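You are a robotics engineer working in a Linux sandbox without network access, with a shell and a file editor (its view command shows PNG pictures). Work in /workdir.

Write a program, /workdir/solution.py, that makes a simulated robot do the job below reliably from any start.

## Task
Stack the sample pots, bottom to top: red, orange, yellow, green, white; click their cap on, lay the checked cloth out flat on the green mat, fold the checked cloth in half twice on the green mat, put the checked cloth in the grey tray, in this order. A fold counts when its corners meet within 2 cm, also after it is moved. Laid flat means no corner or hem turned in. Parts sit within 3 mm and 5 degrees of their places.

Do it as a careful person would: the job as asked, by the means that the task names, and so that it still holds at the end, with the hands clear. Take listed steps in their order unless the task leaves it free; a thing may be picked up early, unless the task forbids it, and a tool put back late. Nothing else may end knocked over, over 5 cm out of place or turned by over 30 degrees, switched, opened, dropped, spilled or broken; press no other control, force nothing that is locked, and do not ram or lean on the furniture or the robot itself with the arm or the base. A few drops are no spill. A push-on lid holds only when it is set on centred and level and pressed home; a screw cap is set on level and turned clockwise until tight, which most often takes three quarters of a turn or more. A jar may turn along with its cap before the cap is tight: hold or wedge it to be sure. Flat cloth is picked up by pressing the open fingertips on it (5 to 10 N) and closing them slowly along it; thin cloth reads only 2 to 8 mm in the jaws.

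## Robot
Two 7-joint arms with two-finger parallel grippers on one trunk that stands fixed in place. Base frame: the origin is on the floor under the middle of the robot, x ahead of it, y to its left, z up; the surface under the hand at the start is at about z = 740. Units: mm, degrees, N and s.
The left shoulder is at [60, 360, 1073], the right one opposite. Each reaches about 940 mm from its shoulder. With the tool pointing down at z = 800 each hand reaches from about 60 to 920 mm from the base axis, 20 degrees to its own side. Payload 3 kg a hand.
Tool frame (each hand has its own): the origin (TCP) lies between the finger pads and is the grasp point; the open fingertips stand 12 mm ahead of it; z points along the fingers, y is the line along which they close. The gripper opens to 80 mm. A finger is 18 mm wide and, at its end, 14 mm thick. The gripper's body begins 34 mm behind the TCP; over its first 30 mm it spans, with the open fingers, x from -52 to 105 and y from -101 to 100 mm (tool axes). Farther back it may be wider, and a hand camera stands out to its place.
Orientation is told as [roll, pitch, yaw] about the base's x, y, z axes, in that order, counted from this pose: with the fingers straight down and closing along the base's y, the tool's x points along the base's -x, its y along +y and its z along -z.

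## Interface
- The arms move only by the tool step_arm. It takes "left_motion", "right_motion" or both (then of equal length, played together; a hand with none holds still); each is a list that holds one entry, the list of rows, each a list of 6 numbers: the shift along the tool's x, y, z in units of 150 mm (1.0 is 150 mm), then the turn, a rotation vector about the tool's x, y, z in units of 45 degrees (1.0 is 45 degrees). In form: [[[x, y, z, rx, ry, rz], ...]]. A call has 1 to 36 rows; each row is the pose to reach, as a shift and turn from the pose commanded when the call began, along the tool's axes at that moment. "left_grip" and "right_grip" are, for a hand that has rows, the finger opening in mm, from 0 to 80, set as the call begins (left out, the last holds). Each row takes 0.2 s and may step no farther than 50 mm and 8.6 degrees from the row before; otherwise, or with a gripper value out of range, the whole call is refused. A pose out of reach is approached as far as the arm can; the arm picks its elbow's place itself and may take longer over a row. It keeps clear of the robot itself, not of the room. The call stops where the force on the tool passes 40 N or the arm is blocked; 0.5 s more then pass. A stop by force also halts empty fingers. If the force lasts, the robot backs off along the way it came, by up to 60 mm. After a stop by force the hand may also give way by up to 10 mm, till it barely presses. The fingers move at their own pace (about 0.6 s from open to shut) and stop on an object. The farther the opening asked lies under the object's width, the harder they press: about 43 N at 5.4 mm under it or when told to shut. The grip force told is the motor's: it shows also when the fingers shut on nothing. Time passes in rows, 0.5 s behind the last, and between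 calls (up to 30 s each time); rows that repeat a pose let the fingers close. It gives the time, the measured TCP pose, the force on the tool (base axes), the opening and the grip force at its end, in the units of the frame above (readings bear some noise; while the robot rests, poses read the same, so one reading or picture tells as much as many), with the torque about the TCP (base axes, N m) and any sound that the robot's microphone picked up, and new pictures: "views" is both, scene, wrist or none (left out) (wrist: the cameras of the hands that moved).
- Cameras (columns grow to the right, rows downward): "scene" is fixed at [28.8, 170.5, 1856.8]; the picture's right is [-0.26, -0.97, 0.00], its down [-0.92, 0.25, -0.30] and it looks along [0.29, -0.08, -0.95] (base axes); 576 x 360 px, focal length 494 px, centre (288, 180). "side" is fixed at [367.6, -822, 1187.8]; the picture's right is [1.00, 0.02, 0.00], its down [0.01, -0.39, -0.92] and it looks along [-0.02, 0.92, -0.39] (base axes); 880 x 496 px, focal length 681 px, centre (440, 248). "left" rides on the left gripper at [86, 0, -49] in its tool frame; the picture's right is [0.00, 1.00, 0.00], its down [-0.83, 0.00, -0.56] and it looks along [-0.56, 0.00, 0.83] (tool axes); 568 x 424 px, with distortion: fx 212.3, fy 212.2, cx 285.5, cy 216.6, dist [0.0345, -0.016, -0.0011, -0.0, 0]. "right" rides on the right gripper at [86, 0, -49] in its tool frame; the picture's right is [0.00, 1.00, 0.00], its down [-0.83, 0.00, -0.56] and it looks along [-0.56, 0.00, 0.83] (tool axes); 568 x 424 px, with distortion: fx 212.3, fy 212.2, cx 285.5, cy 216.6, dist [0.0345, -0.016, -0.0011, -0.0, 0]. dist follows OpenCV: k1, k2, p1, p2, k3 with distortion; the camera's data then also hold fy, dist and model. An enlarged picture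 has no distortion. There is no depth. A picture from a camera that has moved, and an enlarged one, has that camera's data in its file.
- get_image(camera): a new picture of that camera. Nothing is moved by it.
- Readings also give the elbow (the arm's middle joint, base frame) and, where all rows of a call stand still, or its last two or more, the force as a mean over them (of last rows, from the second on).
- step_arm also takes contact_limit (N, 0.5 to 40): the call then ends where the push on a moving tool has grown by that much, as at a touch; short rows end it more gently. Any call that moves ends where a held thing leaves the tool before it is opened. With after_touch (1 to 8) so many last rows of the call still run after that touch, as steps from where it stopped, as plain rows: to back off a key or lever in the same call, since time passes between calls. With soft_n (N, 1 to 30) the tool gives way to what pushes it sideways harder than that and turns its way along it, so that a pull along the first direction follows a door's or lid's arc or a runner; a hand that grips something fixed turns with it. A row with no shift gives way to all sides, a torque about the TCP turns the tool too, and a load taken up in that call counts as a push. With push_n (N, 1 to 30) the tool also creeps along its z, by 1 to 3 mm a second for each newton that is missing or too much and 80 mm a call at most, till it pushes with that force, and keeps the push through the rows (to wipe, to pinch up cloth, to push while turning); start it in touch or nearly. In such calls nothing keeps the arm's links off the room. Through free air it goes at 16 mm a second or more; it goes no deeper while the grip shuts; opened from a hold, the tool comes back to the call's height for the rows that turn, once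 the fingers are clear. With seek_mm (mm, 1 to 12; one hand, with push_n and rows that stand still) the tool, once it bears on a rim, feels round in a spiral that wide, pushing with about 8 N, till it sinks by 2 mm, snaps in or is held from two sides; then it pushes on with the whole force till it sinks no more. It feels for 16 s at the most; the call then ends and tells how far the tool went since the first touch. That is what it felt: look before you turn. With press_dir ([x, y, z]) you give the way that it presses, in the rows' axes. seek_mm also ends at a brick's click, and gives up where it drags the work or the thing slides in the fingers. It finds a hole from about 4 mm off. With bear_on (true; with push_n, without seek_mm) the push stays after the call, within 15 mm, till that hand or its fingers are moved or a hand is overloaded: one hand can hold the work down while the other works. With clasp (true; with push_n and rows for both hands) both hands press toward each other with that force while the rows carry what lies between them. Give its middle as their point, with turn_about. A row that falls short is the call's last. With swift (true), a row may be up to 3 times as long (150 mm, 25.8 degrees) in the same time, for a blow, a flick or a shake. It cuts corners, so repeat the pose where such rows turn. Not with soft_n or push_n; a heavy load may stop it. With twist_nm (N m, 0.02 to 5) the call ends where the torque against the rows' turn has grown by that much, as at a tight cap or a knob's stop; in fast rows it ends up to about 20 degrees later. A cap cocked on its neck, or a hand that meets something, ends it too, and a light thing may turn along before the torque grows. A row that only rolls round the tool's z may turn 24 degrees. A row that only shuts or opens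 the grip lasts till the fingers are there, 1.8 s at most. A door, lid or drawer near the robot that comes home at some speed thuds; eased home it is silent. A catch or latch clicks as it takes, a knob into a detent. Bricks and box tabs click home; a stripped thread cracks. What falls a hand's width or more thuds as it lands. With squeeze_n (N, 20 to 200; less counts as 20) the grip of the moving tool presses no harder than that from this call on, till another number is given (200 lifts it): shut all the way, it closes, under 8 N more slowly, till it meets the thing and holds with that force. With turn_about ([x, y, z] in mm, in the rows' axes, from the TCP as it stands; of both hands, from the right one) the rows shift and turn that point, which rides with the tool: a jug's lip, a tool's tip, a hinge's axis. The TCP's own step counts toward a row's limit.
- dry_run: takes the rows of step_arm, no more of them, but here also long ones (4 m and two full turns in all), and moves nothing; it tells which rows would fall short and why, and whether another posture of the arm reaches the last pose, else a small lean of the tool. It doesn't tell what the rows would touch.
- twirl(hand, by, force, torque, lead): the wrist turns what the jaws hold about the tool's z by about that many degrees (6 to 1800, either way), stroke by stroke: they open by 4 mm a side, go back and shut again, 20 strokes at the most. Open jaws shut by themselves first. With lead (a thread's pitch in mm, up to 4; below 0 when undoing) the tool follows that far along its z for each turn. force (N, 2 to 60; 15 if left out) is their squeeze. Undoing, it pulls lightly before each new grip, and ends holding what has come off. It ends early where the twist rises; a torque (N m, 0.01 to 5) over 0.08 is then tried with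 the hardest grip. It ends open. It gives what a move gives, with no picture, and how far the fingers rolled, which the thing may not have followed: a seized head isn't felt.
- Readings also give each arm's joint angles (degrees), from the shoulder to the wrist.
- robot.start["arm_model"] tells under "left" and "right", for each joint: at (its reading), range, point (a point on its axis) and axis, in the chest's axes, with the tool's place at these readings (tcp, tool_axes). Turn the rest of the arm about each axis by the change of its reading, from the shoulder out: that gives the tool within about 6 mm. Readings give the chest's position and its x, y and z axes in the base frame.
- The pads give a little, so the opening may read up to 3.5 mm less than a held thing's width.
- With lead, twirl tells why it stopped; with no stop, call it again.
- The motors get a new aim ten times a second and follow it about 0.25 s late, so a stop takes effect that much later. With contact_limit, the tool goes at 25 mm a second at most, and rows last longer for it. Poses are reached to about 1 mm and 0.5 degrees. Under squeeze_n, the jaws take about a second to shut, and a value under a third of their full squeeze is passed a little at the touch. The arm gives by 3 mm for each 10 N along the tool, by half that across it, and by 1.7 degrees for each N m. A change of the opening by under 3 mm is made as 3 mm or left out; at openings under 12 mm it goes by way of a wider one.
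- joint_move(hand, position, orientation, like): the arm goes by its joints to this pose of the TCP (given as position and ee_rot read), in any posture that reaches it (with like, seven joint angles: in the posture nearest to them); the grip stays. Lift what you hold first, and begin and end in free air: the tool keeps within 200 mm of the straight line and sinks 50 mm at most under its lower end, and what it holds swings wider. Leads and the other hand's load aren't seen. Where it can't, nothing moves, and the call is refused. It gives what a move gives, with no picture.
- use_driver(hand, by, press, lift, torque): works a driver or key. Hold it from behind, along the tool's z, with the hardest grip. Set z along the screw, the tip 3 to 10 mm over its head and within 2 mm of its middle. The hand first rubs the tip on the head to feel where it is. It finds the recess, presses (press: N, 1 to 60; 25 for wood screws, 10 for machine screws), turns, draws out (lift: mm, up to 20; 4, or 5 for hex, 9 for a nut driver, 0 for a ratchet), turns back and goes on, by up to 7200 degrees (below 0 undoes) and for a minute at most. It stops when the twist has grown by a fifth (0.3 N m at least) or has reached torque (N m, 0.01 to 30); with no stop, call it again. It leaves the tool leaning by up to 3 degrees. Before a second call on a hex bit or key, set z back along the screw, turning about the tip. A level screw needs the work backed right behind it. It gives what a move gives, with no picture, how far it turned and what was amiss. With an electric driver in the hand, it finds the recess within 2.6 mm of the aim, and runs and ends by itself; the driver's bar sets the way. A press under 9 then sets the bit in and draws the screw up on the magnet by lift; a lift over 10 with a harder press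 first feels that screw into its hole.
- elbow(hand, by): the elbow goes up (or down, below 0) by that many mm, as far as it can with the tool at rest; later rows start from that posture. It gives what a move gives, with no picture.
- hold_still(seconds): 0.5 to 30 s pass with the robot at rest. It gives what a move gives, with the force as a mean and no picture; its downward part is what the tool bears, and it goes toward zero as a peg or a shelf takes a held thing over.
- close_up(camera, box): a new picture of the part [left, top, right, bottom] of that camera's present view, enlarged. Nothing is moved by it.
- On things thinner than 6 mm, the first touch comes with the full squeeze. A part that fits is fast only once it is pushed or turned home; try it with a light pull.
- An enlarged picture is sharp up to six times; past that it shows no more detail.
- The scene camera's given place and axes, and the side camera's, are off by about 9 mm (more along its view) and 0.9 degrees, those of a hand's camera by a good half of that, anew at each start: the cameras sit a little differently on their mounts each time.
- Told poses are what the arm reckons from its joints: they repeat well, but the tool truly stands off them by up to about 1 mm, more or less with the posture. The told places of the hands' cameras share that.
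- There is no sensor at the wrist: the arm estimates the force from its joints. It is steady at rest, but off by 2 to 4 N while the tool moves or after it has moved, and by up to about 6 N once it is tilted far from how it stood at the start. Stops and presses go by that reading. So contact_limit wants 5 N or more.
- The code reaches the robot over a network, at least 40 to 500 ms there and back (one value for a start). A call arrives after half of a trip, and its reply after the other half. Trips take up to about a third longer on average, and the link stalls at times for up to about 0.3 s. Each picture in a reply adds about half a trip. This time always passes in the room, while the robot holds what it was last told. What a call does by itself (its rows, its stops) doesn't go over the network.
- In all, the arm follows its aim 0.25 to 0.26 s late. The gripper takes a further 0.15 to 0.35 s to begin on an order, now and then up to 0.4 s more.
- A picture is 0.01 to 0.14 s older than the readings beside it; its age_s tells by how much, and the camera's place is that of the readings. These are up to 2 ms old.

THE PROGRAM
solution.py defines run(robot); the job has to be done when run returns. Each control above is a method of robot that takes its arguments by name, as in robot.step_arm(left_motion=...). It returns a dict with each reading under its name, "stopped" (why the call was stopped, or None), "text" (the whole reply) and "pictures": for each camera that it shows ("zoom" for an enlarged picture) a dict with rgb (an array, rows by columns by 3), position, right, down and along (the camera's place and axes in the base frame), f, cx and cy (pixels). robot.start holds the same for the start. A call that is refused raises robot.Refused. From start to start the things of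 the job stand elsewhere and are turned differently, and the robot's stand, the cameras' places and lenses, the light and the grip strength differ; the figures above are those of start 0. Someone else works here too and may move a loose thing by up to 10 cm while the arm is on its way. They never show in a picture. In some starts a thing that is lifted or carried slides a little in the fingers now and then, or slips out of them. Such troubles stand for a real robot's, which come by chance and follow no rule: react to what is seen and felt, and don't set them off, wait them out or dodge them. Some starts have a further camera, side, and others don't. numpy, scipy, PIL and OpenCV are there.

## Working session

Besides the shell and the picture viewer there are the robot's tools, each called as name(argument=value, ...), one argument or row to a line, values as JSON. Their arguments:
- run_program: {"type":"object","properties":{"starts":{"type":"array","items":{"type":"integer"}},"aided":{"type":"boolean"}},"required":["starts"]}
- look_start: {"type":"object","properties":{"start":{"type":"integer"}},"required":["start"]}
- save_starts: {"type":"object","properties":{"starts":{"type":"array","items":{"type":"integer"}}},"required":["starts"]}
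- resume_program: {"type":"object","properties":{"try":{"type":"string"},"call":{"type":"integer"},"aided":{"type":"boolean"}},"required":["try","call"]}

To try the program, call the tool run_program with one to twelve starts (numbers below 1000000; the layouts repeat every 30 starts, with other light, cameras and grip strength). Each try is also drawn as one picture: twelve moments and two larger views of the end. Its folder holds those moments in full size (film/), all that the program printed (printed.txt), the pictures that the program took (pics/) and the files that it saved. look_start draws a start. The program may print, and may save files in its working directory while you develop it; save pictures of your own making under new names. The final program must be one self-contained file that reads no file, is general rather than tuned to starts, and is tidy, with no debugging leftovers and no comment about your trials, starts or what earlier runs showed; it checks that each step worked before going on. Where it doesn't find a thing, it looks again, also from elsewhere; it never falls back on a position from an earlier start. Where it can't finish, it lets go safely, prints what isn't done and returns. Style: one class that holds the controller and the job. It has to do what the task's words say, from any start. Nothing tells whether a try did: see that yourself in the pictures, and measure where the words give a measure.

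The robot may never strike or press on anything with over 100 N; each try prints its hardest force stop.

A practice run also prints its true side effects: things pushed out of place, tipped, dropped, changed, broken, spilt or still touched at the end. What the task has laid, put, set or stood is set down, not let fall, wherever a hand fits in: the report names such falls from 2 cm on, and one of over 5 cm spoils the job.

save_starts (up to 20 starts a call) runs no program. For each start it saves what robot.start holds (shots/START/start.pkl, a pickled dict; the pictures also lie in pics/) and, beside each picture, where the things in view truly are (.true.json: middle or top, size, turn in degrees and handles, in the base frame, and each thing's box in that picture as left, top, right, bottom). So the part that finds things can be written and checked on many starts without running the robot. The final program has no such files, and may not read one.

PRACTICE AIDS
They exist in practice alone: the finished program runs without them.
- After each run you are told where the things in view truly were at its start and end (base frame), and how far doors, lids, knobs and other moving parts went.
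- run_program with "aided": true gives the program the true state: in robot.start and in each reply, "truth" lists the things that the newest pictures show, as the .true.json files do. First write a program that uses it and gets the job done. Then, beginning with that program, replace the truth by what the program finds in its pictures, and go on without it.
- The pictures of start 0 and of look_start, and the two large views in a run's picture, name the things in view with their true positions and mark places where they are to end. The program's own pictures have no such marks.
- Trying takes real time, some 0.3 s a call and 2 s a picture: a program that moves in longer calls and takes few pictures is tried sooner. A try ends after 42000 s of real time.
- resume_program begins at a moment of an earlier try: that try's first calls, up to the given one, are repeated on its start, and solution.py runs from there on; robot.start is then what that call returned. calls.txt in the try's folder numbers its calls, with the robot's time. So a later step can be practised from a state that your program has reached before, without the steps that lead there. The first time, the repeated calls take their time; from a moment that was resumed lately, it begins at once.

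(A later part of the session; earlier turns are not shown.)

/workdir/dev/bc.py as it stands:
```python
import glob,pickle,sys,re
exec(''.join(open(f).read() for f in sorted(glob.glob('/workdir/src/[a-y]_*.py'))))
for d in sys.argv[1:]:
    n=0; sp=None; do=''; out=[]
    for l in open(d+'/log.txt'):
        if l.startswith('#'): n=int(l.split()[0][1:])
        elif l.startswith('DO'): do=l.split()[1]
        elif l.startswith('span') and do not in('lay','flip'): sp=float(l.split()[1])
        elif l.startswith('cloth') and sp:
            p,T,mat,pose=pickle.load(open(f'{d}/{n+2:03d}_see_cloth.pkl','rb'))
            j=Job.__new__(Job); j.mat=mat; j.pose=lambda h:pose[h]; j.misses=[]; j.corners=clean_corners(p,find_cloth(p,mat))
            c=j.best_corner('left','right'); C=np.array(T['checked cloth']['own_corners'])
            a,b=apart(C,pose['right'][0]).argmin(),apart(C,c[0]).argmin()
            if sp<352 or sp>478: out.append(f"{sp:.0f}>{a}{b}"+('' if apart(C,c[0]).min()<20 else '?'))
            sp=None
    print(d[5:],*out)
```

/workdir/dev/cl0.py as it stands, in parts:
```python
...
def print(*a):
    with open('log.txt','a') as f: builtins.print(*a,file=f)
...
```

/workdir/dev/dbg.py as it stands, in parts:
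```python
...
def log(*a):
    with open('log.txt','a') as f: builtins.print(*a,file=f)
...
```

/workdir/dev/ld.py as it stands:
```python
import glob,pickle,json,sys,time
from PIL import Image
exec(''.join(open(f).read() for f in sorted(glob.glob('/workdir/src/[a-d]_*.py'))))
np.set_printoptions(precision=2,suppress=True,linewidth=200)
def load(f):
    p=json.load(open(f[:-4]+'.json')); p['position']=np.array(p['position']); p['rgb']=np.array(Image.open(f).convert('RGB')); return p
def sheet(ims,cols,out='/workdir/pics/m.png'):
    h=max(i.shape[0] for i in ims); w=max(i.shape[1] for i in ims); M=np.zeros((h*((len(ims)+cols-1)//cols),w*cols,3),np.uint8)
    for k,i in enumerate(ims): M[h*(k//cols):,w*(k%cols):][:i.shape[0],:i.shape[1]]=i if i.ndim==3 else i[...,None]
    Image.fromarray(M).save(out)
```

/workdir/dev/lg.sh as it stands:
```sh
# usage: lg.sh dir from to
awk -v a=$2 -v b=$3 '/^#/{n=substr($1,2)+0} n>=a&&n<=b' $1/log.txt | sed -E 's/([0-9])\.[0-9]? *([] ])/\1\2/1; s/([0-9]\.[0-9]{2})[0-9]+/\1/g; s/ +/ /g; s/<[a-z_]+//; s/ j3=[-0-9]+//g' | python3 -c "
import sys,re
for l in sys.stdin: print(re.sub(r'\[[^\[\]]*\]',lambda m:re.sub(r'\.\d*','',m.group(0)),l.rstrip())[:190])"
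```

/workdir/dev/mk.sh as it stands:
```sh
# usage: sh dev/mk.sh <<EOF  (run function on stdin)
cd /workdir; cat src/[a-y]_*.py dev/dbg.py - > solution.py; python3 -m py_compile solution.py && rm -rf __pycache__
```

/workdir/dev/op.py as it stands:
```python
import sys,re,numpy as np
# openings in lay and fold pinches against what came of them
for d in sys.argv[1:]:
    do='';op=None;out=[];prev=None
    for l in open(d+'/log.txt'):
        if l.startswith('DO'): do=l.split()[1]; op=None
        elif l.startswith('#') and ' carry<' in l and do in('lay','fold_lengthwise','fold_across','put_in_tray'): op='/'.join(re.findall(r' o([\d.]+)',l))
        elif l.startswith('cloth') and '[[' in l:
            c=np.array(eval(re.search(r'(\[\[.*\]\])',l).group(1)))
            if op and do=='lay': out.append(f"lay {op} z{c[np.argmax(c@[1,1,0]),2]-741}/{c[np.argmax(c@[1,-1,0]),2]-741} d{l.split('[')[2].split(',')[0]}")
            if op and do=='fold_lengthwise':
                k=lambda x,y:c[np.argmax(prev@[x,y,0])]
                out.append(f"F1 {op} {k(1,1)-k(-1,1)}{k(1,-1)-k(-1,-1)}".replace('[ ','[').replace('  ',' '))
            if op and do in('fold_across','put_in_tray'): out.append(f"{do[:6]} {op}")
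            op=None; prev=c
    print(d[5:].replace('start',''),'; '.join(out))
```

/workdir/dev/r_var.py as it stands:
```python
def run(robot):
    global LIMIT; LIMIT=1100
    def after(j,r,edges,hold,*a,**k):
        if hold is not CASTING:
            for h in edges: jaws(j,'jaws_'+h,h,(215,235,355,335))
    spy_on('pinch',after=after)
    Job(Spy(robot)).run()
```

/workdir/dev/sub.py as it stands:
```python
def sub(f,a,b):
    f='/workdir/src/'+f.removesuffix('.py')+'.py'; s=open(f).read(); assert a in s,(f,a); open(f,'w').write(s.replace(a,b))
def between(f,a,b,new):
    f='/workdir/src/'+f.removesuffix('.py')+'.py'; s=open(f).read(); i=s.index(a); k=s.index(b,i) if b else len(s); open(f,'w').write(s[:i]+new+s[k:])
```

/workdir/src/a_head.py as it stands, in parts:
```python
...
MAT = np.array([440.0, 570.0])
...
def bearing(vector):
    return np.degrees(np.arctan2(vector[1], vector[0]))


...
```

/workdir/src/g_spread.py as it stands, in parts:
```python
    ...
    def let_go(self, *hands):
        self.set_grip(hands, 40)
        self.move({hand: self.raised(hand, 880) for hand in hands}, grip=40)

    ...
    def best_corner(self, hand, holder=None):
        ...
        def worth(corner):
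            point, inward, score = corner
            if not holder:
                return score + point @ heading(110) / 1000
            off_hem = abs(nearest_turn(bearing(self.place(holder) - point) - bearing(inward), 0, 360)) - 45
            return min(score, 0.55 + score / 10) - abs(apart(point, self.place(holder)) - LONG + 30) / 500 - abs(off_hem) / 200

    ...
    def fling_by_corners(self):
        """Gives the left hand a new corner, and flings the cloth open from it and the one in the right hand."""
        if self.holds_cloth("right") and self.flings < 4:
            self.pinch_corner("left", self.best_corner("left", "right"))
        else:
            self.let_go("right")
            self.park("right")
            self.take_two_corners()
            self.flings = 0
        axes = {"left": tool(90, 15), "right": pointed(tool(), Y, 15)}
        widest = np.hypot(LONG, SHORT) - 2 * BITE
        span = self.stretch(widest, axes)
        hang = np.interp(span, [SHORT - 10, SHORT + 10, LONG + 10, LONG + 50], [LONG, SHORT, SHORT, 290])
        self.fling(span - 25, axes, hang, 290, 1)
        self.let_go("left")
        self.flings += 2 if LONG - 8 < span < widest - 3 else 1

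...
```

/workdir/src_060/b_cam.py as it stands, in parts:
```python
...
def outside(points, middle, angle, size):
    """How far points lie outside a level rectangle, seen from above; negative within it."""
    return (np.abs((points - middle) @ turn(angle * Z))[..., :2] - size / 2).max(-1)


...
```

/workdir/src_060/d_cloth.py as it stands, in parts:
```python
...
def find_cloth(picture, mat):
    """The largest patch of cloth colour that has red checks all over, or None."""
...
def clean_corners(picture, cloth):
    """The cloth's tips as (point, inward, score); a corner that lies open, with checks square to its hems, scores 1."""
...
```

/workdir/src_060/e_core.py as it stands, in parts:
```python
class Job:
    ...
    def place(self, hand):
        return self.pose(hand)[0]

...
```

```bash
cd /workdir && python3 dev/fl.py 320 350 2.5 4 runs/060_start9[357] && python3 - <<'EOF'
import glob,pickle,sys,re
exec(''.join(open(f).read() for f in sorted(glob.glob('/workdir/src/[a-y]_*.py'))))
for d in ['runs/060_start93','runs/060_start95','runs/060_start97']:
    n=0; sp=None; do=''; out=[]
    for l in open(d+'/log.txt'):
        if l.startswith('#'): n=int(l.split()[0][1:])
        elif l.startswith('DO'): do=l.split()[1]
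        elif l.startswith('span') and do not in('lay','flip'): sp=float(l.split()[1])
        elif l.startswith('cloth') and sp:
            if 320<sp<350:
                p,T,mat,pose=pickle.load(open(f'{d}/{n+2:03d}_see_cloth.pkl','rb'))
                print(d,n,mat.round(),[((t[:2]).astype(int).tolist(),int(bearing(i)),round(float(s),2),int(outside(t,mat+30*X,0,MAT+[100,-20]))) for t,i,s in clean_corners(p,find_cloth(p,mat))[:3]])
            sp=None
EOF
```

```text
runs/060_start93 377 [501. 193. 740.] [([563, -25], 112, 0.75, -56), ([685, 304], -154, 0.73, -115), ([327, 415], -36, 0.41, -53)]
runs/060_start93 426 [501. 193. 740.] [([498, 41], 45, 0.33, -123), ([490, 164], -23, 0.27, -230), ([698, 183], 162, 0.18, -102)]
runs/060_start95 442 [496. 293. 740.] [([706, 357], -150, 0.74, -89), ([546, 58], 107, 0.68, -40), ([316, 99], 52, 0.22, -61)]
runs/060_start95 484 [496. 293. 740.] [([633, 415], -146, 0.77, -153), ([329, 439], -42, 0.59, -74), ([528, 121], 104, 0.56, -103)]
runs/060_start97 207 [495. 394. 740.] [([581, 177], 132, 0.78, -59), ([600, 521], -140, 0.66, -146), ([312, 519], -45, 0.33, -57)]
```

View /workdir/pics/m.png

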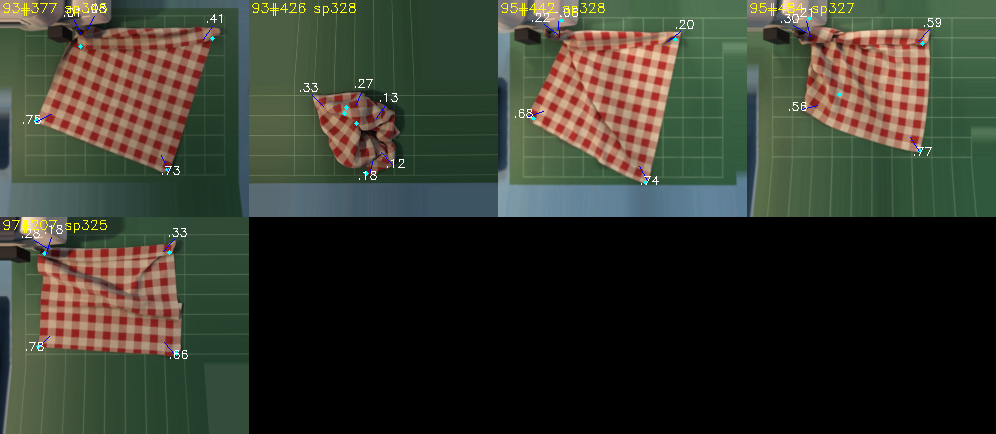

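```bash
cd /workdir && python3 - <<'EOF'
exec(open('dev/sub.py').read())
sub('g_spread','LONG + 30) / 500 - abs(off_hem) / 200','LONG + 30) / 800 - abs(off_hem) / 150')
sub('g_spread','''        self.let_go("left")
        self.flings +=''','''        self.misses = [self.place("left")]
        self.let_go("left")
        self.flings +=''')
EOF
python3 dev/bc.py runs/060_*; sh dev/mk.sh < dev/r_var.py
```

```text
060_start100 481>10 306>12 315>12?
060_start101 482>10 320>12 480>10 301>13 482>10 314>12 480>12? 345>13 483>10 304>13 482>12
060_start90
060_start91 481>12
060_start92 481>30
060_start93 483>32 316>30 480>30 345>30 328>03? 481>03
060_start94 484>12 478>21
060_start95 484>23 479>23 317>21? 482>23 328>21 481>21 327>20 482>21
060_start96 482>10 322>12 482>01 313>03?
060_start97 483>10 325>12 479>12 482>12
060_start98 482>21
060_start99 482>12 482>03?
```

run_program(
  starts=[102,103,104,105,106,107,108,109,120,121,122,127],
  aided=true,
)

```text
start 102: the program ran to its end; ended at 958 s after 471 calls; force stops 0; side effects: none; picture: runs/061_start102/film.png
truly, at the start (base frame, mm): red sample pot middle [380.0, -41.0, 760.0], turned -5.0 degrees; orange sample pot middle [320.0, -223.0, 760.0], turned -92.0 degrees; yellow sample pot middle [400.0, -261.0, 760.0], turned 175.0 degrees; green sample pot middle [391.0, -147.0, 760.0], turned -163.0 degrees; white sample pot middle [264.0, -24.0, 760.0], turned -32.0 degrees; black pot cap middle [298.0, -110.0, 748.0], turned -164.0 degrees; checked cloth middle [447.0, 317.0, 761.0], its own corners [[434.0, 281.0, 741.0], [499.0, 214.0, 741.0], [414.0, 279.0, 747.0], [380.0, 483.0, 741.0]], 18% lying open; green mat top [498.0, 295.0, 740.0], turned -90.0 degrees; grey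 tray top [573.0, -145.0, 744.0], turned -90.0 degrees; grey tray middle [573.0, -145.0, 755.0], turned -90.0 degrees
truly, at the end (base frame, mm): red sample pot middle [753.0, -216.0, 760.0], turned -55.0 degrees; orange sample pot middle [754.0, -217.0, 794.0], turned -142.0 degrees; yellow sample pot middle [753.0, -216.0, 828.0], turned 124.0 degrees; green sample pot middle [752.0, -216.0, 862.0], turned 148.0 degrees; white sample pot middle [752.0, -216.0, 896.0], turned -82.0 degrees; black pot cap middle [752.0, -216.0, 919.0], turned 146.0 degrees; checked cloth middle [573.0, -146.0, 748.0], its own corners [[483.0, -50.0, 752.0], [484.0, -50.0, 750.0], [489.0, -54.0, 756.0], [488.0, -48.0, 752.0]], 26% lying open; green mat top [498.0, 295.0, 740.0], turned -90.0 degrees; grey tray top [573.0, -145.0, 744.0], turned -90.0 degrees; grey tray middle [573.0, -145.0, 755.0], turned -90.0 degrees; yellow t-shirt middle [392.0, 744.0, 770.0], its own corners (two of the hem, then the upper outer ends) [[314.0, 765.0, 742.0], [380.0, 716.0, 744.0], [379.0, 659.0, 741.0], [337.0, 834.0, 741.0]], the middle of its top edge [490.0, 720.0, 749.0], 17% lying open

start 103: the program ran to its end; ended at 1183 s after 643 calls; force stops 4, the hardest at 73 N; side effects: none; picture: runs/061_start103/film.png
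truly, at the start (base frame, mm): red sample pot middle [400.0, -22.0, 760.0], turned -39.0 degrees; orange sample pot middle [317.0, -235.0, 760.0], turned -104.0 degrees; yellow sample pot middle [407.0, -229.0, 760.0], turned -97.0 degrees; green sample pot middle [372.0, -146.0, 760.0], turned -90.0 degrees; white sample pot middle [297.0, -1.0, 760.0], turned -86.0 degrees; black pot cap middle [286.0, -140.0, 748.0], turned 157.0 degrees; checked cloth middle [414.0, 301.0, 761.0], its own corners [[396.0, 262.0, 741.0], [483.0, 209.0, 741.0], [353.0, 311.0, 741.0], [400.0, 489.0, 743.0]], 24% lying open; green mat top [498.0, 295.0, 740.0], turned -90.0 degrees; grey tray top [573.0, -145.0, 744.0], turned -90.0 degrees; grey tray middle [573.0, -145.0, 755.0], turned -90.0 degrees
truly, at the end (base frame, mm): red sample pot middle [753.0, -217.0, 760.0], turned -90.0 degrees; orange sample pot middle [753.0, -217.0, 794.0], turned -155.0 degrees; yellow sample pot middle [753.0, -216.0, 828.0], turned -132.0 degrees; green sample pot middle [752.0, -216.0, 862.0], turned -141.0 degrees; white sample pot middle [751.0, -216.0, 896.0], turned -137.0 degrees; black pot cap middle [751.0, -216.0, 919.0], turned 107.0 degrees; checked cloth middle [438.0, 263.0, 751.0], its own corners [[553.0, 277.0, 750.0], [345.0, 431.0, 761.0], [529.0, 141.0, 742.0], [381.0, 190.0, 741.0]], 30% lying open; green mat top [498.0, 295.0, 740.0], turned -90.0 degrees; grey tray top [573.0, -145.0, 744.0], turned -90.0 degrees; grey tray middle [573.0, -145.0, 755.0], turned -90.0 degrees; yellow t-shirt middle [392.0, 744.0, 770.0], its own corners (two of the hem, then the upper outer ends) [[314.0, 765.0, 742.0], [380.0, 716.0, 744.0], [379.0, 659.0, 741.0], [337.0, 834.0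, 741.0]], the middle of its top edge [490.0, 720.0, 749.0], 17% lying open
Stopped, because practice time is over. Not done: laying out and folding the cloth, and putting it in the tray.

start 104: the program ran to its end; ended at 866 s after 506 calls; force stops 0; side effects: none; picture: runs/061_start104/film.png
truly, at the start (base frame, mm): red sample pot middle [393.0, -24.0, 760.0], turned 72.0 degrees; orange sample pot middle [284.0, -234.0, 760.0], turned -117.0 degrees; yellow sample pot middle [373.0, -226.0, 760.0], turned -122.0 degrees; green sample pot middle [397.0, -140.0, 760.0], turned -72.0 degrees; white sample pot middle [296.0, -12.0, 760.0], turned 74.0 degrees; black pot cap middle [298.0, -103.0, 748.0], turned -93.0 degrees; checked cloth middle [452.0, 273.0, 762.0], its own corners [[420.0, 242.0, 741.0], [486.0, 171.0, 741.0], [420.0, 292.0, 787.0], [402.0, 444.0, 742.0]], 19% lying open; green mat top [498.0, 295.0, 740.0], turned -90.0 degrees; grey tray top [573.0, -145.0, 744.0], turned -90.0 degrees; grey tray middle [573.0, -145.0, 755.0], turned -90.0 degrees; yellow t-shirt middle [392.0, 744.0, 770.0], its own corners (two of the hem, then the upper outer ends) [[314.0, 765.0, 742.0], [380.0, 716.0, 744.0], [379.0, 659.0, 741.0], [337.0, 834.0, 741.0]], the middle of its top edge [490.0, 720.0, 749.0], 17% lying open
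truly, at the end (base frame, mm): red sample pot middle [751.0, -215.0, 760.0], turned 20.0 degrees; orange sample pot middle [750.0, -215.0, 794.0], turned -166.0 degrees; yellow sample pot middle [751.0, -216.0, 828.0], turned -173.0 degrees; green sample pot middle [751.0, -215.0, 862.0], turned -122.0 degrees; white sample pot middle [750.0, -215.0, 896.0], turned 24.0 degrees; black pot cap middle [750.0, -215.0, 919.0], turned -143.0 degrees; checked cloth middle [590.0, -159.0, 749.0], its own corners [[523.0, -66.0, 753.0], [526.0, -49.0, 760.0], [513.0, -51.0, 751.0], [516.0, -49.0, 751.0]], 25% lying open; green mat top [498.0, 295.0, 740.0], turned -90.0 degrees; grey tray top [573.0, -145.0, 744.0], turned -90.0 degrees; grey tray middle [573.0, -145.0, 755.0], turned -90.0 degrees; yellow t-shirt middle [392.0, 744.0, 770.0], its own corners (two of the hem, then the upper outer ends) [[314.0, 765.0, 742.0], [380.0, 716.0, 744.0], [379.0, 659.0, 741.0], [337.0, 834.0, 741.0]], the middle of its top edge [490.0, 720.0, 749.0], 17% lying open

start 105: the program ran to its end; ended at 1138 s after 664 calls; force stops 1, the hardest at 40 N; side effects: none; picture: runs/061_start105/film.png
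truly, at the start (base frame, mm): red sample pot middle [401.0, -118.0, 760.0], turned -76.0 degrees; orange sample pot middle [314.0, -325.0, 760.0], turned -94.0 degrees; yellow sample pot middle [399.0, -311.0, 760.0], turned -105.0 degrees; green sample pot middle [391.0, -213.0, 760.0], turned -176.0 degrees; white sample pot middle [299.0, -105.0, 760.0], turned 33.0 degrees; black pot cap middle [300.0, -225.0, 748.0], turned 90.0 degrees; checked cloth middle [437.0, 205.0, 765.0], its own corners [[424.0, 166.0, 741.0], [497.0, 114.0, 742.0], [389.0, 197.0, 773.0], [390.0, 382.0, 741.0]], 18% lying open; green mat top [498.0, 195.0, 740.0], turned -90.0 degrees; grey tray top [573.0, -245.0, 744.0], turned -90.0 degrees; grey tray middle [573.0, -245.0, 755.0], turned -90.0 degrees
truly, at the end (base frame, mm): red sample pot middle [751.0, -319.0, 760.0], turned -127.0 degrees; orange sample pot middle [752.0, -320.0, 794.0], turned -145.0 degrees; yellow sample pot middle [751.0, -320.0, 828.0], turned 174.0 degrees; green sample pot middle [750.0, -320.0, 862.0], turned 134.0 degrees; white sample pot middle [750.0, -320.0, 896.0], turned -17.0 degrees; black pot cap middle [750.0, -320.0, 919.0], turned 40.0 degrees; checked cloth middle [583.0, 168.0, 767.0], its own corners [[556.0, 244.0, 741.0], [584.0, 159.0, 758.0], [631.0, 85.0, 741.0], [553.0, 242.0, 761.0]], 15% lying open; green mat top [498.0, 195.0, 740.0], turned -90.0 degrees; grey tray top [573.0, -245.0, 744.0], turned -90.0 degrees; grey tray middle [573.0, -245.0, 755.0], turned -90.0 degrees; yellow t-shirt middle [392.0, 645.0, 770.0], its own corners (two of the hem, then the upper outer ends) [[314.0, 665.0, 742.0], [380.0, 616.0, 744.0], [380.0, 559.0, 741.0], [337.0, 734.0,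 741.0]], the middle of its top edge [492.0, 623.0, 749.0], 18% lying open
Stopped, because practice time is over. Not done: laying out and folding the cloth, and putting it in the tray.

start 106: the program ran to its end; ended at 448 s after 266 calls; force stops 0; side effects: none; picture: runs/061_start106/film.png
truly, at the start (base frame, mm): red sample pot middle [397.0, -31.0, 760.0], turned -163.0 degrees; orange sample pot middle [289.0, -220.0, 760.0], turned -153.0 degrees; yellow sample pot middle [384.0, -217.0, 760.0], turned -90.0 degrees; green sample pot middle [391.0, -137.0, 760.0], turned -91.0 degrees; white sample pot middle [282.0, -48.0, 760.0], turned 66.0 degrees; black pot cap middle [309.0, -134.0, 748.0], turned 173.0 degrees; checked cloth middle [507.0, 256.0, 763.0], its own corners [[469.0, 210.0, 741.0], [535.0, 159.0, 741.0], [453.0, 227.0, 758.0], [422.0, 380.0, 741.0]], 19% lying open; green mat top [498.0, 295.0, 740.0], turned -90.0 degrees; grey tray top [573.0, -145.0, 744.0], turned -90.0 degrees; grey tray middle [573.0, -145.0, 755.0], turned -90.0 degrees; yellow t-shirt middle [392.0, 744.0, 770.0], its own corners (two of the hem, then the upper outer ends) [[314.0, 765.0, 742.0], [380.0, 716.0, 744.0], [379.0, 659.0, 741.0], [337.0, 834.0, 741.0]], the middle of its top edge [490.0, 720.0, 749.0], 17% lying open
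truly, at the end (base frame, mm): red sample pot middle [753.0, -216.0, 760.0], turned 140.0 degrees; orange sample pot middle [754.0, -216.0, 794.0], turned 157.0 degrees; yellow sample pot middle [753.0, -216.0, 828.0], turned -170.0 degrees; green sample pot middle [753.0, -217.0, 862.0], turned -140.0 degrees; white sample pot middle [633.0, -186.0, 764.0], turned -56.0 degrees; black pot cap middle [790.0, -264.0, 749.0], turned 18.0 degrees; checked cloth middle [507.0, 256.0, 763.0], its own corners [[469.0, 210.0, 741.0], [535.0, 159.0, 741.0], [453.0, 227.0, 758.0], [422.0, 380.0, 741.0]], 19% lying open; green mat top [498.0, 295.0, 740.0], turned -90.0 degrees; grey tray top [573.0, -145.0, 744.0], turned -90.0 degrees; grey tray middle [573.0, -145.0, 755.0], turned -90.0 degrees; yellow t-shirt middle [392.0, 744.0, 770.0], its own corners (two of the hem, then the upper outer ends) [[314.0, 765.0, 742.0], [380.0, 716.0, 744.0], [379.0, 659.0, 741.0], [337.0, 834.0, 741.0]], the middle of its top edge [490.0, 720.0, 749.0], 17% lying open
Stopped, because the cap part could not be stacked. Not done: stacking and capping the pots; laying out and folding the cloth, and putting it in the tray.

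start 107: the program ran to its end; ended at 1147 s after 625 calls; force stops 0; side effects: none; picture: runs/061_start107/film.png
truly, at the start (base frame, mm): red sample pot middle [358.0, 24.0, 760.0], turned 55.0 degrees; orange sample pot middle [312.0, -261.0, 760.0], turned -86.0 degrees; yellow sample pot middle [401.0, -260.0, 760.0], turned 1.0 degrees; green sample pot middle [390.0, -76.0, 760.0], turned 138.0 degrees; white sample pot middle [299.0, -64.0, 760.0], turned 115.0 degrees; black pot cap middle [351.0, -175.0, 748.0], turned 33.0 degrees; checked cloth middle [454.0, 191.0, 763.0], its own corners [[422.0, 160.0, 741.0], [488.0, 89.0, 752.0], [403.0, 173.0, 741.0], [408.0, 360.0, 741.0]], 18% lying open; green mat top [498.0, 245.0, 740.0], turned -90.0 degrees; grey tray top [573.0, -195.0, 744.0], turned -90.0 degrees; grey tray middle [573.0, -195.0, 755.0], turned -90.0 degrees
truly, at the end (base frame, mm): red sample pot middle [754.0, -267.0, 760.0], turned 5.0 degrees; orange sample pot middle [755.0, -267.0, 794.0], turned -139.0 degrees; yellow sample pot middle [754.0, -267.0, 828.0], turned -49.0 degrees; green sample pot middle [753.0, -268.0, 862.0], turned 88.0 degrees; white sample pot middle [753.0, -268.0, 896.0], turned 65.0 degrees; black pot cap middle [753.0, -268.0, 919.0], turned -17.0 degrees; checked cloth middle [476.0, 266.0, 742.0], its own corners [[295.0, 468.0, 743.0], [624.0, 455.0, 741.0], [654.0, 63.0, 741.0], [306.0, 62.0, 741.0]], 98% lying open; green mat top [498.0, 245.0, 740.0], turned -90.0 degrees; grey tray top [573.0, -195.0, 744.0], turned -90.0 degrees; grey tray middle [573.0, -195.0, 755.0], turned -90.0 degrees; yellow t-shirt middle [392.0, 694.0, 770.0], its own corners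 (two of the hem, then the upper outer ends) [[314.0, 715.0, 742.0], [380.0, 666.0, 744.0], [379.0, 609.0, 741.0], [337.0, 784.0, 741.0]], the middle of its top edge [490.0, 670.0, 749.0], 17% lying open
Stopped, because practice time is over. Not done: laying out and folding the cloth, and putting it in the tray.

start 108: the program ran to its end; ended at 1132 s after 589 calls; force stops 0; side effects: none; picture: runs/061_start108/film.png
truly, at the start (base frame, mm): red sample pot middle [409.0, -18.0, 760.0], turned -89.0 degrees; orange sample pot middle [302.0, -277.0, 760.0], turned -150.0 degrees; yellow sample pot middle [396.0, -226.0, 760.0], turned 165.0 degrees; green sample pot middle [368.0, -137.0, 760.0], turned -38.0 degrees; white sample pot middle [307.0, -9.0, 760.0], turned -45.0 degrees; black pot cap middle [274.0, -120.0, 748.0], turned 140.0 degrees; checked cloth middle [413.0, 290.0, 766.0], its own corners [[378.0, 261.0, 741.0], [457.0, 184.0, 741.0], [371.0, 227.0, 756.0], [360.0, 468.0, 741.0]], 18% lying open; green mat top [498.0, 295.0, 740.0], turned -90.0 degrees; grey tray top [573.0, -145.0, 744.0], turned -90.0 degrees; grey tray middle [573.0, -145.0, 755.0], turned -90.0 degrees
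truly, at the end (base frame, mm): red sample pot middle [752.0, -217.0, 760.0], turned -139.0 degrees; orange sample pot middle [753.0, -217.0, 794.0], turned 160.0 degrees; yellow sample pot middle [753.0, -216.0, 828.0], turned 116.0 degrees; green sample pot middle [753.0, -217.0, 862.0], turned -89.0 degrees; white sample pot middle [752.0, -217.0, 896.0], turned -146.0 degrees; black pot cap middle [752.0, -217.0, 919.0], turned 90.0 degrees; checked cloth middle [467.0, 287.0, 741.0], its own corners [[303.0, 69.0, 745.0], [650.0, 98.0, 746.0], [628.0, 507.0, 743.0], [304.0, 459.0, 745.0]], 99% lying open; green mat top [498.0, 295.0, 740.0], turned -90.0 degrees; grey tray top [573.0, -145.0, 744.0], turned -90.0 degrees; grey tray middle [573.0, -145.0, 755.0], turned -90.0 degrees; yellow t-shirt middle [392.0, 744.0, 770.0], its own corners (two of the hem, then the upper outer ends) [[314.0, 765.0, 742.0], [380.0, 716.0, 744.0], [379.0, 659.0, 741.0], [337.0, 834.0, 741.0]], the middle of its top edge [490.0, 720.0, 749.0], 17% lying open
Stopped, because practice time is over. Not done: laying out and folding the cloth, and putting it in the tray.

start 109: the program ran to its end; ended at 1131 s after 529 calls; force stops 1, the hardest at 40 N; side effects: none; picture: runs/061_start109/film.png
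truly, at the start (base frame, mm): red sample pot middle [381.0, 46.0, 760.0], turned -79.0 degrees; orange sample pot middle [320.0, -136.0, 760.0], turned -97.0 degrees; yellow sample pot middle [410.0, -118.0, 760.0], turned 92.0 degrees; green sample pot middle [381.0, -33.0, 760.0], turned -94.0 degrees; white sample pot middle [299.0, 30.0, 760.0], turned 19.0 degrees; black pot cap middle [305.0, -48.0, 748.0], turned -99.0 degrees; checked cloth middle [419.0, 318.0, 766.0], its own corners [[392.0, 267.0, 741.0], [475.0, 218.0, 742.0], [384.0, 277.0, 785.0], [322.0, 428.0, 741.0]], 16% lying open; green mat top [498.0, 395.0, 740.0], turned -90.0 degrees; grey tray top [573.0, -45.0, 744.0], turned -90.0 degrees; grey tray middle [573.0, -45.0, 755.0], turned -90.0 degrees
truly, at the end (base frame, mm): red sample pot middle [754.0, -118.0, 760.0], turned -129.0 degrees; orange sample pot middle [754.0, -118.0, 794.0], turned -148.0 degrees; yellow sample pot middle [754.0, -118.0, 828.0], turned 41.0 degrees; green sample pot middle [754.0, -118.0, 862.0], turned -145.0 degrees; white sample pot middle [754.0, -118.0, 896.0], turned -1.0 degrees; black pot cap middle [754.0, -118.0, 919.0], turned -149.0 degrees; checked cloth middle [489.0, 299.0, 751.0], its own corners [[606.0, 293.0, 741.0], [311.0, 460.0, 741.0], [534.0, 155.0, 753.0], [565.0, 225.0, 751.0]], 34% lying open; green mat top [498.0, 395.0, 740.0], turned -90.0 degrees; grey tray top [639.0, 465.0, 744.0], turned 116.0 degrees; yellow t-shirt middle [391.0, 845.0, 770.0], its own corners (two of the hem, then the upper outer ends) [[314.0, 866.0, 742.0], [380.0, 816.0, 744.0], [379.0, 759.0, 741.0], [336.0, 934.0, 741.0]], the middle of its top edge [490.0, 820.0, 749.0], 17% lying open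; grey tray middle [639.0, 465.0, 755.0], turned 116.0 degrees
Stopped, because practice time is over. Not done: laying out and folding the cloth, and putting it in the tray.

start 120: the program ran to its end; ended at 1119 s after 642 calls; force stops 6, the hardest at 66 N; side effects: none; picture: runs/061_start120/film.png
truly, at the start (base frame, mm): red sample pot middle [400.0, -55.0, 760.0], turned -60.0 degrees; orange sample pot middle [297.0, -209.0, 760.0], turned -106.0 degrees; yellow sample pot middle [383.0, -254.0, 760.0], turned -173.0 degrees; green sample pot middle [391.0, -165.0, 760.0], turned -12.0 degrees; white sample pot middle [306.0, -25.0, 760.0], turned -89.0 degrees; black pot cap middle [299.0, -120.0, 748.0], turned -164.0 degrees; checked cloth middle [446.0, 252.0, 763.0], its own corners [[419.0, 197.0, 741.0], [489.0, 141.0, 741.0], [401.0, 228.0, 800.0], [364.0, 399.0, 741.0]], 19% lying open; green mat top [498.0, 295.0, 740.0], turned -90.0 degrees; grey tray top [573.0, -145.0, 744.0], turned -90.0 degrees; grey tray middle [573.0, -145.0, 755.0], turned -90.0 degrees
truly, at the end (base frame, mm): red sample pot middle [752.0, -217.0, 760.0], turned -110.0 degrees; orange sample pot middle [753.0, -218.0, 794.0], turned -156.0 degrees; yellow sample pot middle [752.0, -219.0, 828.0], turned 138.0 degrees; green sample pot middle [752.0, -219.0, 862.0], turned -62.0 degrees; white sample pot middle [751.0, -218.0, 896.0], turned -139.0 degrees; black pot cap middle [751.0, -218.0, 919.0], turned 145.0 degrees; checked cloth middle [482.0, 192.0, 757.0], its own corners [[528.0, 90.0, 743.0], [524.0, 94.0, 741.0], [585.0, 140.0, 747.0], [589.0, 156.0, 753.0]], 19% lying open; green mat top [498.0, 295.0, 740.0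], turned -90.0 degrees; grey tray top [573.0, -145.0, 744.0], turned -90.0 degrees; grey tray middle [573.0, -145.0, 755.0], turned -90.0 degrees; yellow t-shirt middle [392.0, 744.0, 770.0], its own corners (two of the hem, then the upper outer ends) [[314.0, 765.0, 742.0], [380.0, 716.0, 744.0], [379.0, 659.0, 741.0], [337.0, 834.0, 741.0]], the middle of its top edge [490.0, 720.0, 749.0], 17% lying open
Stopped, because practice time is over. Not done: laying out and folding the cloth, and putting it in the tray.

start 121: the program ran to its end; ended at 883 s after 505 calls; force stops 0; side effects: none; picture: runs/061_start121/film.png
truly, at the start (base frame, mm): red sample pot middle [408.0, -1.0, 760.0], turned -73.0 degrees; orange sample pot middle [286.0, -239.0, 760.0], turned -174.0 degrees; yellow sample pot middle [363.0, -256.0, 760.0], turned 92.0 degrees; green sample pot middle [403.0, -148.0, 760.0], turned -98.0 degrees; white sample pot middle [304.0, -26.0, 760.0], turned -91.0 degrees; black pot cap middle [321.0, -100.0, 748.0], turned -170.0 degrees; checked cloth middle [503.0, 198.0, 765.0], its own corners [[478.0, 144.0, 742.0], [548.0, 99.0, 743.0], [448.0, 193.0, 741.0], [447.0, 354.0, 741.0]], 17% lying open; green mat top [498.0, 295.0, 740.0], turned -90.0 degrees; grey tray top [573.0, -145.0, 744.0], turned -90.0 degrees; grey tray middle [573.0, -145.0, 755.0], turned -90.0 degrees
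truly, at the end (base frame, mm): red sample pot middle [752.0, -216.0, 760.0], turned -128.0 degrees; orange sample pot middle [752.0, -216.0, 794.0], turned 137.0 degrees; yellow sample pot middle [752.0, -217.0, 828.0], turned 73.0 degrees; green sample pot middle [751.0, -218.0, 862.0], turned -148.0 degrees; white sample pot middle [751.0, -218.0, 896.0], turned -110.0 degrees; black pot cap middle [751.0, -218.0, 920.0], turned 140.0 degrees; checked cloth middle [586.0, -159.0, 749.0], its own corners [[497.0, -59.0, 752.0], [497.0, -63.0, 754.0], [498.0, -63.0, 747.0], [501.0, -74.0, 747.0]], 25% lying open; green mat top [498.0, 295.0, 740.0], turned -90.0 degrees; grey tray top [573.0, -145.0, 744.0], turned -90.0 degrees; grey tray middle [573.0, -145.0, 755.0], turned -90.0 degrees; yellow t-shirt middle [392.0, 744.0, 770.0], its own corners (two of the hem, then the upper outer ends) [[314.0, 765.0, 742.0], [380.0, 716.0, 744.0], [379.0, 659.0, 741.0], [337.0, 834.0, 741.0]], the middle of its top edge [490.0, 720.0, 749.0], 17% lying open

start 122: the program ran to its end; ended at 696 s after 416 calls; force stops 0; side effects: none; picture: runs/061_start122/film.png
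truly, at the start (base frame, mm): red sample pot middle [412.0, -65.0, 760.0], turned -89.0 degrees; orange sample pot middle [296.0, -201.0, 760.0], turned 169.0 degrees; yellow sample pot middle [384.0, -217.0, 760.0], turned -98.0 degrees; green sample pot middle [394.0, -142.0, 760.0], turned -94.0 degrees; white sample pot middle [321.0, -20.0, 760.0], turned 100.0 degrees; black pot cap middle [318.0, -118.0, 748.0], turned -10.0 degrees; checked cloth middle [439.0, 298.0, 764.0], its own corners [[417.0, 273.0, 741.0], [472.0, 198.0, 742.0], [375.0, 268.0, 753.0], [394.0, 464.0, 742.0]], 16% lying open; green mat top [498.0, 295.0, 740.0], turned -90.0 degrees; grey tray top [573.0, -145.0, 744.0], turned -90.0 degrees; grey tray middle [573.0, -145.0, 755.0], turned -90.0 degrees
truly, at the end (base frame, mm): red sample pot middle [753.0, -218.0, 760.0], turned -138.0 degrees; orange sample pot middle [753.0, -218.0, 794.0], turned 135.0 degrees; yellow sample pot middle [753.0, -218.0, 828.0], turned -178.0 degrees; green sample pot middle [752.0, -218.0, 862.0], turned -144.0 degrees; white sample pot middle [751.0, -218.0, 896.0], turned 50.0 degrees; black pot cap middle [751.0, -218.0, 919.0], turned -60.0 degrees; checked cloth middle [583.0, -155.0, 748.0], its own corners [[500.0, -56.0, 751.0], [501.0, -67.0, 755.0], [496.0, -51.0, 745.0], [504.0, -52.0, 752.0]], 26% lying open; green mat top [498.0, 295.0, 740.0], turned -90.0 degrees; grey tray top [573.0, -145.0, 744.0], turned -90.0 degrees; grey tray middle [573.0, -145.0, 755.0], turned -90.0 degrees; yellow t-shirt middle [391.0, 745.0, 770.0], its own corners (two of the hem, then the upper outer ends) [[314.0, 766.0, 742.0], [380.0, 716.0, 744.0], [379.0, 659.0, 741.0], [336.0, 834.0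, 741.0]], the middle of its top edge [490.0, 720.0, 749.0], 17% lying open

start 127: the program ran to its end; ended at 1047 s after 623 calls; force stops 8, the hardest at 58 N; side effects: none; picture: runs/061_start127/film.png
truly, at the start (base frame, mm): red sample pot middle [394.0, 50.0, 760.0], turned 6.0 degrees; orange sample pot middle [303.0, -157.0, 760.0], turned -87.0 degrees; yellow sample pot middle [383.0, -128.0, 760.0], turned -92.0 degrees; green sample pot middle [397.0, -49.0, 760.0], turned 36.0 degrees; white sample pot middle [307.0, 37.0, 760.0], turned -125.0 degrees; black pot cap middle [302.0, -61.0, 748.0], turned 5.0 degrees; checked cloth middle [445.0, 388.0, 763.0], its own corners [[411.0, 348.0, 741.0], [492.0, 271.0, 744.0], [400.0, 348.0, 741.0], [386.0, 559.0, 743.0]], 19% lying open; green mat top [498.0, 395.0, 740.0], turned -90.0 degrees; grey tray top [573.0, -45.0, 744.0], turned -90.0 degrees; grey tray middle [573.0, -45.0, 755.0], turned -90.0 degrees
truly, at the end (base frame, mm): red sample pot middle [750.0, -119.0, 760.0], turned -43.0 degrees; orange sample pot middle [751.0, -119.0, 794.0], turned -137.0 degrees; yellow sample pot middle [750.0, -119.0, 828.0], turned -172.0 degrees; green sample pot middle [749.0, -119.0, 862.0], turned -15.0 degrees; white sample pot middle [748.0, -119.0, 896.0], turned -174.0 degrees; black pot cap middle [748.0, -119.0, 919.0], turned -145.0 degrees; checked cloth middle [568.0, -49.0, 748.0], its own corners [[469.0, 41.0, 753.0], [470.0, 39.0, 751.0], [477.0, 34.0, 755.0], [477.0, 42.0, 753.0]], 26% lying open; green mat top [498.0, 395.0, 740.0], turned -90.0 degrees; grey tray top [573.0, -45.0, 744.0], turned -90.0 degrees; grey tray middle [573.0,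 -45.0, 755.0], turned -90.0 degrees; yellow t-shirt middle [391.0, 845.0, 770.0], its own corners (two of the hem, then the upper outer ends) [[314.0, 866.0, 742.0], [380.0, 816.0, 744.0], [379.0, 759.0, 741.0], [336.0, 934.0, 741.0]], the middle of its top edge [490.0, 820.0, 749.0], 17% lying open
```

```bash
cd /workdir; python3 dev/ev.py runs/061_*; python3 dev/op.py runs/061_*
```

```text
061_start102 |#127 (18) fl cast#133 (23) (32) (32) sp394 (50) fl sp368 (68) fl sp340 (56) fl sp373 (30) fl cast#262 (49) (44) sp393 (89) lay#310 sp370 (99) s s (99) FOLD1#350 (51 m5,5) s s (51 m5,5) FOLD2#391 (26 m10) dr (26 m9) s (26 m8) PUT#433 (26 m8) #465DONE 949.8
061_start103 #28take_part:LEFT #28! stopped in row 4 (right hand): the held th #70! the yellow part is not in the jaws |#146 (24) fl cast#152 #161gather:F51 #162gather:F53 #163gather:F62 #164gather:F73 (38) (54) (56) sp471 (57) fl sp412 (70) dr (75) lay#239 sp369 (93) lay#271 sp369 (84) fl cast#305 (38) (42) sp481 (55) fl sp388 (89) lay#373 sp369 (99) FOLD1#402 (51 m11,20) s s (51 m11,17) FOLD2#442 (26 m46) fl cast#475 (18 m52) (19 m53) #499hover:MEET #499! the right hand does not reach the cloth (17 m55) fl cast#513 (33) sp391 (40 m13,31) fl sp435 (53) fl sp432 (42) fl cast#599 (50) sp479 #635GIVEUP practice time is over
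061_start104 #27! the red part is not in the jaws |#136 (19) fl cast#142 (37) sp481 (51) fl sp382 (81) dr (84) lay#215 sp368 (98) lay#247 sp369 (98) fl cast#280 (34) sp481 (48) fl sp373 (93) lay#341 sp368 (99) s (99) FOLD1#376 (51 m8,8) dr (51 m8,9) s s (51 m8,9) FOLD2#425 (26 m21) dr (26 m20) s (26 m21) PUT#468 (25 m18) #500DONE 859.9
061_start105 |#128 (18) fl cast#134 (34) sp450 (43) fl sp260 (68) fl sp392 (40) fl cast#226 (51) #261! the cloth slipped out of a hand (28) fl cast#276 (44) sp481 (59) fl sp404 (92) lay#340 sp369 (99) s (99) FOLD1#375 (50 m7,13) s s (50 m7,13) FOLD2#418 (26 m32) fl cast#450 (15 m55) (16 m66) (22 m54) #480hover:F40 #480! stopped in row 8 (left hand): the force on (14) fl cast#494 (21) (17) sp256 (26) fl #575carry:LEFT #575! stopped in row 10 (left hand): the held th (22) fl cast#589 (26) (30) sp322 (42) fl #652! the cloth slipped out of a hand #660GIVEUP practice time is over
061_start106 #27! the red part is not in the jaws #142! the cap part did not settle in its seat #173carry_part:THUD #175! the cap part did not settle in its seat #189! the topmost part is not where it was #191release_part:THUD #199! not all loose pots were found #209! not all loose pots were found #219! not all loose pots were found #229! not all loose pots were found #239! not all loose pots were found #249! not all loose pots were found #259! not all loose pots were found #262GIVEUP the cap part could not be stacked
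061_start107 #42! the orange part is not in the jaws |#136 (18) fl cast#142 (41) sp401 (80) lay#184 sp370 (98) FOLD1#212 (51 m6,10) s s (51 m6,10) FOLD2#253 (28 m29) fl cast#285 (35) (49) sp393 (31) fl sp399 (31 m30,38) fl sp414 (60) fl cast#377 (27) sp466 (63) fl sp423 (59) fl cast#441 (35) sp482 (54) fl sp328 (81) fl sp480 (51) fl sp355 (82) lay#546 sp369 (98) s (98) s (98) flip#592 sp369 #621GIVEUP practice time is over
061_start108 #112! the white part did not settle in its seat |#156 (18) fl cast#162 (34) sp448 (69) fl sp386 (90) lay#224 sp369 (100) FOLD1#253 (50 m13,13) s s (51 m12,13) FOLD2#293 (28 m33) fl cast#325 (40) sp434 (63) fl sp314 (68) fl sp421 (52) fl cast#411 (53) (43) sp385 (85) lay#458 sp369 (99) s s (99) s (99) flip#509 sp368 (100) s (100) s (100) flip#556 sp368 #585GIVEUP practice time is over
061_start109 #23! the red part is not where it was #123click_cap:F40 |#132 (16) fl cast#138 (36) (32) sp394 (40 m14,25) fl #195carry:LEFT #195! stopped in row 11 (right hand): the held t (34) fl cast#209 (57) sp481 (52) fl sp382 (77) lay#272 sp370 (98) s s s s (98) FOLD1#320 (51 m21,23) dr (50 m21,24) s s (50 m18,24) FOLD2#368 (26 m17) dr (26 m16) s (26 m15) PUT#410 (23 m12) FETCH#441 #467REDO 992.0 (21 m39) fl cast#473 (48) (48) (40) sp481 #521GIVEUP practice time is over
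061_start120 |#127 (19) fl cast#133 (23) (28) sp359 (27) fl sp333 (30) fl #217gather:F49 #219gather:F55 sp367 (32) fl sp332 (25) fl cast#257 #266gather:F52 #267gather:F57 #268gather:F61 #269gather:F66 (26) (30) sp334 (40) fl #316carry:LEFT #316! stopped in row 11 (left hand): the held th (27) fl cast#330 (48) sp481 (51) fl sp384 (85) lay#393 sp368 (100) s s (100) s (100) flip#444 sp368 (100) s s (100) dr (99) s s (99) FOLD1#504 (50 m7,15) dr (50 m7,15) s s (51 m7,12) FOLD2#552 (27 m13) dr (26 m13) s (27 m15) fl cast#599 (14 m38) (14 m18) (14) #630hover:MEET #630! the right hand does not reach the cloth #638GIVEUP practice time is over
061_start121 #95take_part:LEFT #95! stopped in row 4 (right hand): the held th |#137 (17) fl cast#143 (39) (56) (55) sp465 (66) fl sp447 (66) dr (69) fl cast#228 (34) (41) sp385 (70) lay#275 sp369 (99) s (99) s (99) flip#321 sp369 (97) s s s s (99) dr (100) FOLD1#377 (51 m3,14) dr (50 m3,15) s s (50 m2,13) FOLD2#425 (26 m27) dr (26 m26) s (26 m19) PUT#467 (25 m16) #498DONE 874.6
061_start122 #26! stopped in row 4 (right hand): the force o |#135 (16) fl cast#141 (20) (30) sp403 (60) fl sp377 (84) lay#209 sp369 (100) s s (100) s (100) flip#259 sp367 (99) dr (100) FOLD1#297 (51 m16,20) s s (51 m16,16) FOLD2#336 (26 m16) dr (26 m15) s (26 m14) PUT#378 (26 m19) #409DONE 688.2
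061_start127 #132! the cap part did not settle in its seat #153! the cap part did not settle in its seat |#180 (19) fl cast#186 (39) (56) sp484 (56) fl sp314 (65) fl sp376 (75) fl sp312 (25) fl cast#299 (30) (28) sp338 (32) fl sp433 (31) fl #366hover:MEET #366! the left hand does not reach the cloth (28) fl cast#380 #388gather:F49 #389gather:F46 #390gather:F58 #391gather:F55 #392gather:F54 #403gather:F48 #404gather:F55 #405gather:F48 (33) sp482 (52) fl sp363 (83) lay#455 sp369 (99) s s (99) FOLD1#495 (51 m5,8) dr (50 m4,8) s s (50 m6,8) FOLD2#543 (26 m9) dr (26 m9) s (26 m10) PUT#585 (26 m10) #617DONE 1040.9
061_102 lay 1.8/2.8 z8/1 d12; F1 1.8/2.0 [-4 0 3][-1 4 4]; fold_a 6.4; put_in 3.6
061_103 lay 2.2/7.7 z0/0 d15; lay 3.1/2.2 z0/2 d16; lay 2.0/2.4 z5/0 d9; F1 2.0/2.4 [2 9 7][3 16 13]; fold_a 3.7
061_104 lay 2.5/2.2 z0/0 d18; lay 2.9/2.2 z0/6 d7; lay 1.8/2.2 z4/10 d12; F1 2.2/2.5 [-8 -2 3][8 0 4]; fold_a 3.6; put_in 5.0
061_105 lay 2.0/2.0 z15/6 d17; F1 2.0/2.3 [-4 13 3][3 3 6]; fold_a 5.5
061_106 
061_107 lay 1.8/1.8 z8/0 d11; F1 1.8/2.6 [-6 2 2][4 2 9]; fold_a 4.7; lay 1.8/1.8 z7/11 d21
061_108 lay 2.1/2.1 z0/0 d11; F1 2.2/1.9 [9 -1 10][-3 8 11]; fold_a 5.0; lay 1.9/2.5 z11/1 d20
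061_109 lay 2.4/2.6 z0/0 d11; F1 2.5/2.5 [11 -8 17][21 -2 10]; fold_a 5.6; put_in 4.0
061_120 lay 2.4/2.2 z0/0 d13; F1 1.8/2.2 [-1 -11 -11][4 4 5]; fold_a 5.1
061_121 lay 2.0/2.0 z0/0 d13; F1 2.6/2.0 [ 4 -14  0][3 -1 0]; fold_a 4.9; put_in 3.9
061_122 lay 1.8/2.4 z5/1 d18; F1 2.2/1.8 [13 -7 14][-1 9 14]; fold_a 2.4; put_in 4.0
061_127 lay 1.9/2.2 z14/0 d15; F1 1.9/2.2 [-3 3 3][3 6 5]; fold_a 5.2; put_in 3.3
```

```bash
cd /workdir && sh dev/lg.sh runs/061_start106 118 176 | grep -vE "survey|locate" | cut -c1-170 | sed 's/stopped in row [0-9]* (right hand)://; s/\[ *-*0 -*0 -*[45][09] *\]//' | grep -E "sight|short|click|SETB|heard|lower|take_part.*g[1-9]"; echo; sh dev/lg.sh runs/061_start127 118 180 | cut -c1-170 | sed 's/stopped in row [0-9]* (right hand)://; s/\[ *-*0 -*0 -*[45][09] *\]//' | grep -E "^sight|short|click|SETB|heard"
```

```text
#120 207 take_part r[ 309 -134 756] [ 0 0 -0] F-0.6 o50.7 g34
#121 208 take_part r[ 309 -134 808] [-0 0 -0] F-4.4 o50.7 g34
#123 215 sight r[ 783 -254 986]  F-0.3 o50.7 g34
sight topmost [-0 0 0 ] 0.9
#125 217 lower_part r[ 751 -217 944]  F-0.8 o50.7 g35
#126 221 lower_part r[ 752 -217 928]  F-0.5 o50.7 g34 
short 2.1
#127 225 click_cap r[ 753 -217 929 ]  F-0.7 o50.7 g34 
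#128 226 click_cap r[ 751 -217 929]  F1.9 o50.7 g34
#129 231 click_cap r[ 755 -217 928] [ 1 -0 -49] F2.8 o50.7 g35 
#130 232 click_cap r[ 753 -216 929]  F2.5 o50.7 g34
click False
#133 236 sight r[ 783 -254 997]  F-0.5 o65.6 g0
sight cap [1 1 0 ] 2.4
#137 242 take_part r[ 753 -215 929]  F-0.8 o50.7 g34
#138 243 take_part r[ 752 -216 980]  F-3.3 o50.7 g34
#141 249 lower_part r[ 572 -146 781]  F-1.4 o50.5 g34
#142 253 lower_part r[ 572 -145 761]  F-0.3 o50.7 g34 
short -1.3
SETBACK the cap part did not settle in its seat
#149 264 sight r[ 621 -146 831] [0 0 0 ] F0.1 o79.6 g0
sight cap [0 1 0 ] 0.2
#153 270 take_part r[ 572 -145 762] [0 0 0 ] F-0.2 o50.7 g34
#154 271 take_part r[ 571 -145 814] [0 0 0 ] F-1.2 o50.7 g34
#156 277 sight r[ 783 -256 985]  F-1.7 o50.5 g33
sight topmost [0 1 0 ] 0.7
#158 279 lower_part r[ 751 -216 945]  F-0.5 o50.5 g33
#159 283 lower_part r[ 752 -216 929]  F-0.5 o50.5 g33 
short 1.3
#160 287 click_cap r[ 753 -216 929]  F0.8 o50.5 g33 
#161 288 click_cap r[ 752 -217 929]  F0.6 o50.5 g33
#162 293 click_cap r[ 755 -216 929]  F3.3 o50.5 g34 
#163 294 click_cap r[ 752 -216 929]  F2.6 o50.5 g34
click False
#166 299 sight r[ 783 -254 995]  F-0.2 o66.5 g0
sight cap [ 0 -1 0 ] 2.2
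#170 304 take_part r[ 752 -217 928]  F-0.9 o50.7 g34
#171 306 take_part r[ 752 -217 980]  F-3.5 o50.7 g34
#173 310 carry_part r[ 572 -148 811]  F-3.0 o50.5 g33 heard: thud
#174 311 lower_part r[ 571 -147 779]  F-1.2 o50.5 g34
#175 315 lower_part r[ 573 -146 765]  F0.7 o50.5 g34 
short 2.7
SETBACK the cap part did not settle in its seat

#118 194 click_cap r[ 749 -120 929]  F2.5 o50.3 g44
#119 200 click_cap r[ 750 -120 929]  F3.7 o50.3 g44 
#120 200 click_cap r[ 750 -121 929 ]  F4.0 o50.3 g44
click False
sight cap [0 0 0 ] 1.0
short -1.3
SETBACK the cap part did not settle in its seat
sight cap [0 0 0 ] -0.8
sight topmost [-0 1 0 ] -0.8
short 5.8
short 7.6
SETBACK the cap part did not settle in its seat
sight cap [0 0 0 ] -0.8
sight topmost [-0 -0 0 ] -0.7
short 1.4
#171 288 click_cap r[ 749 -119 928]  F2.7 o50.3 g44 heard: snap 
#172 289 click_cap r[ 747 -119 928]  F-0.4 o50.3 g44
click True
sight cap [-0 0 0 ] -0.3
```

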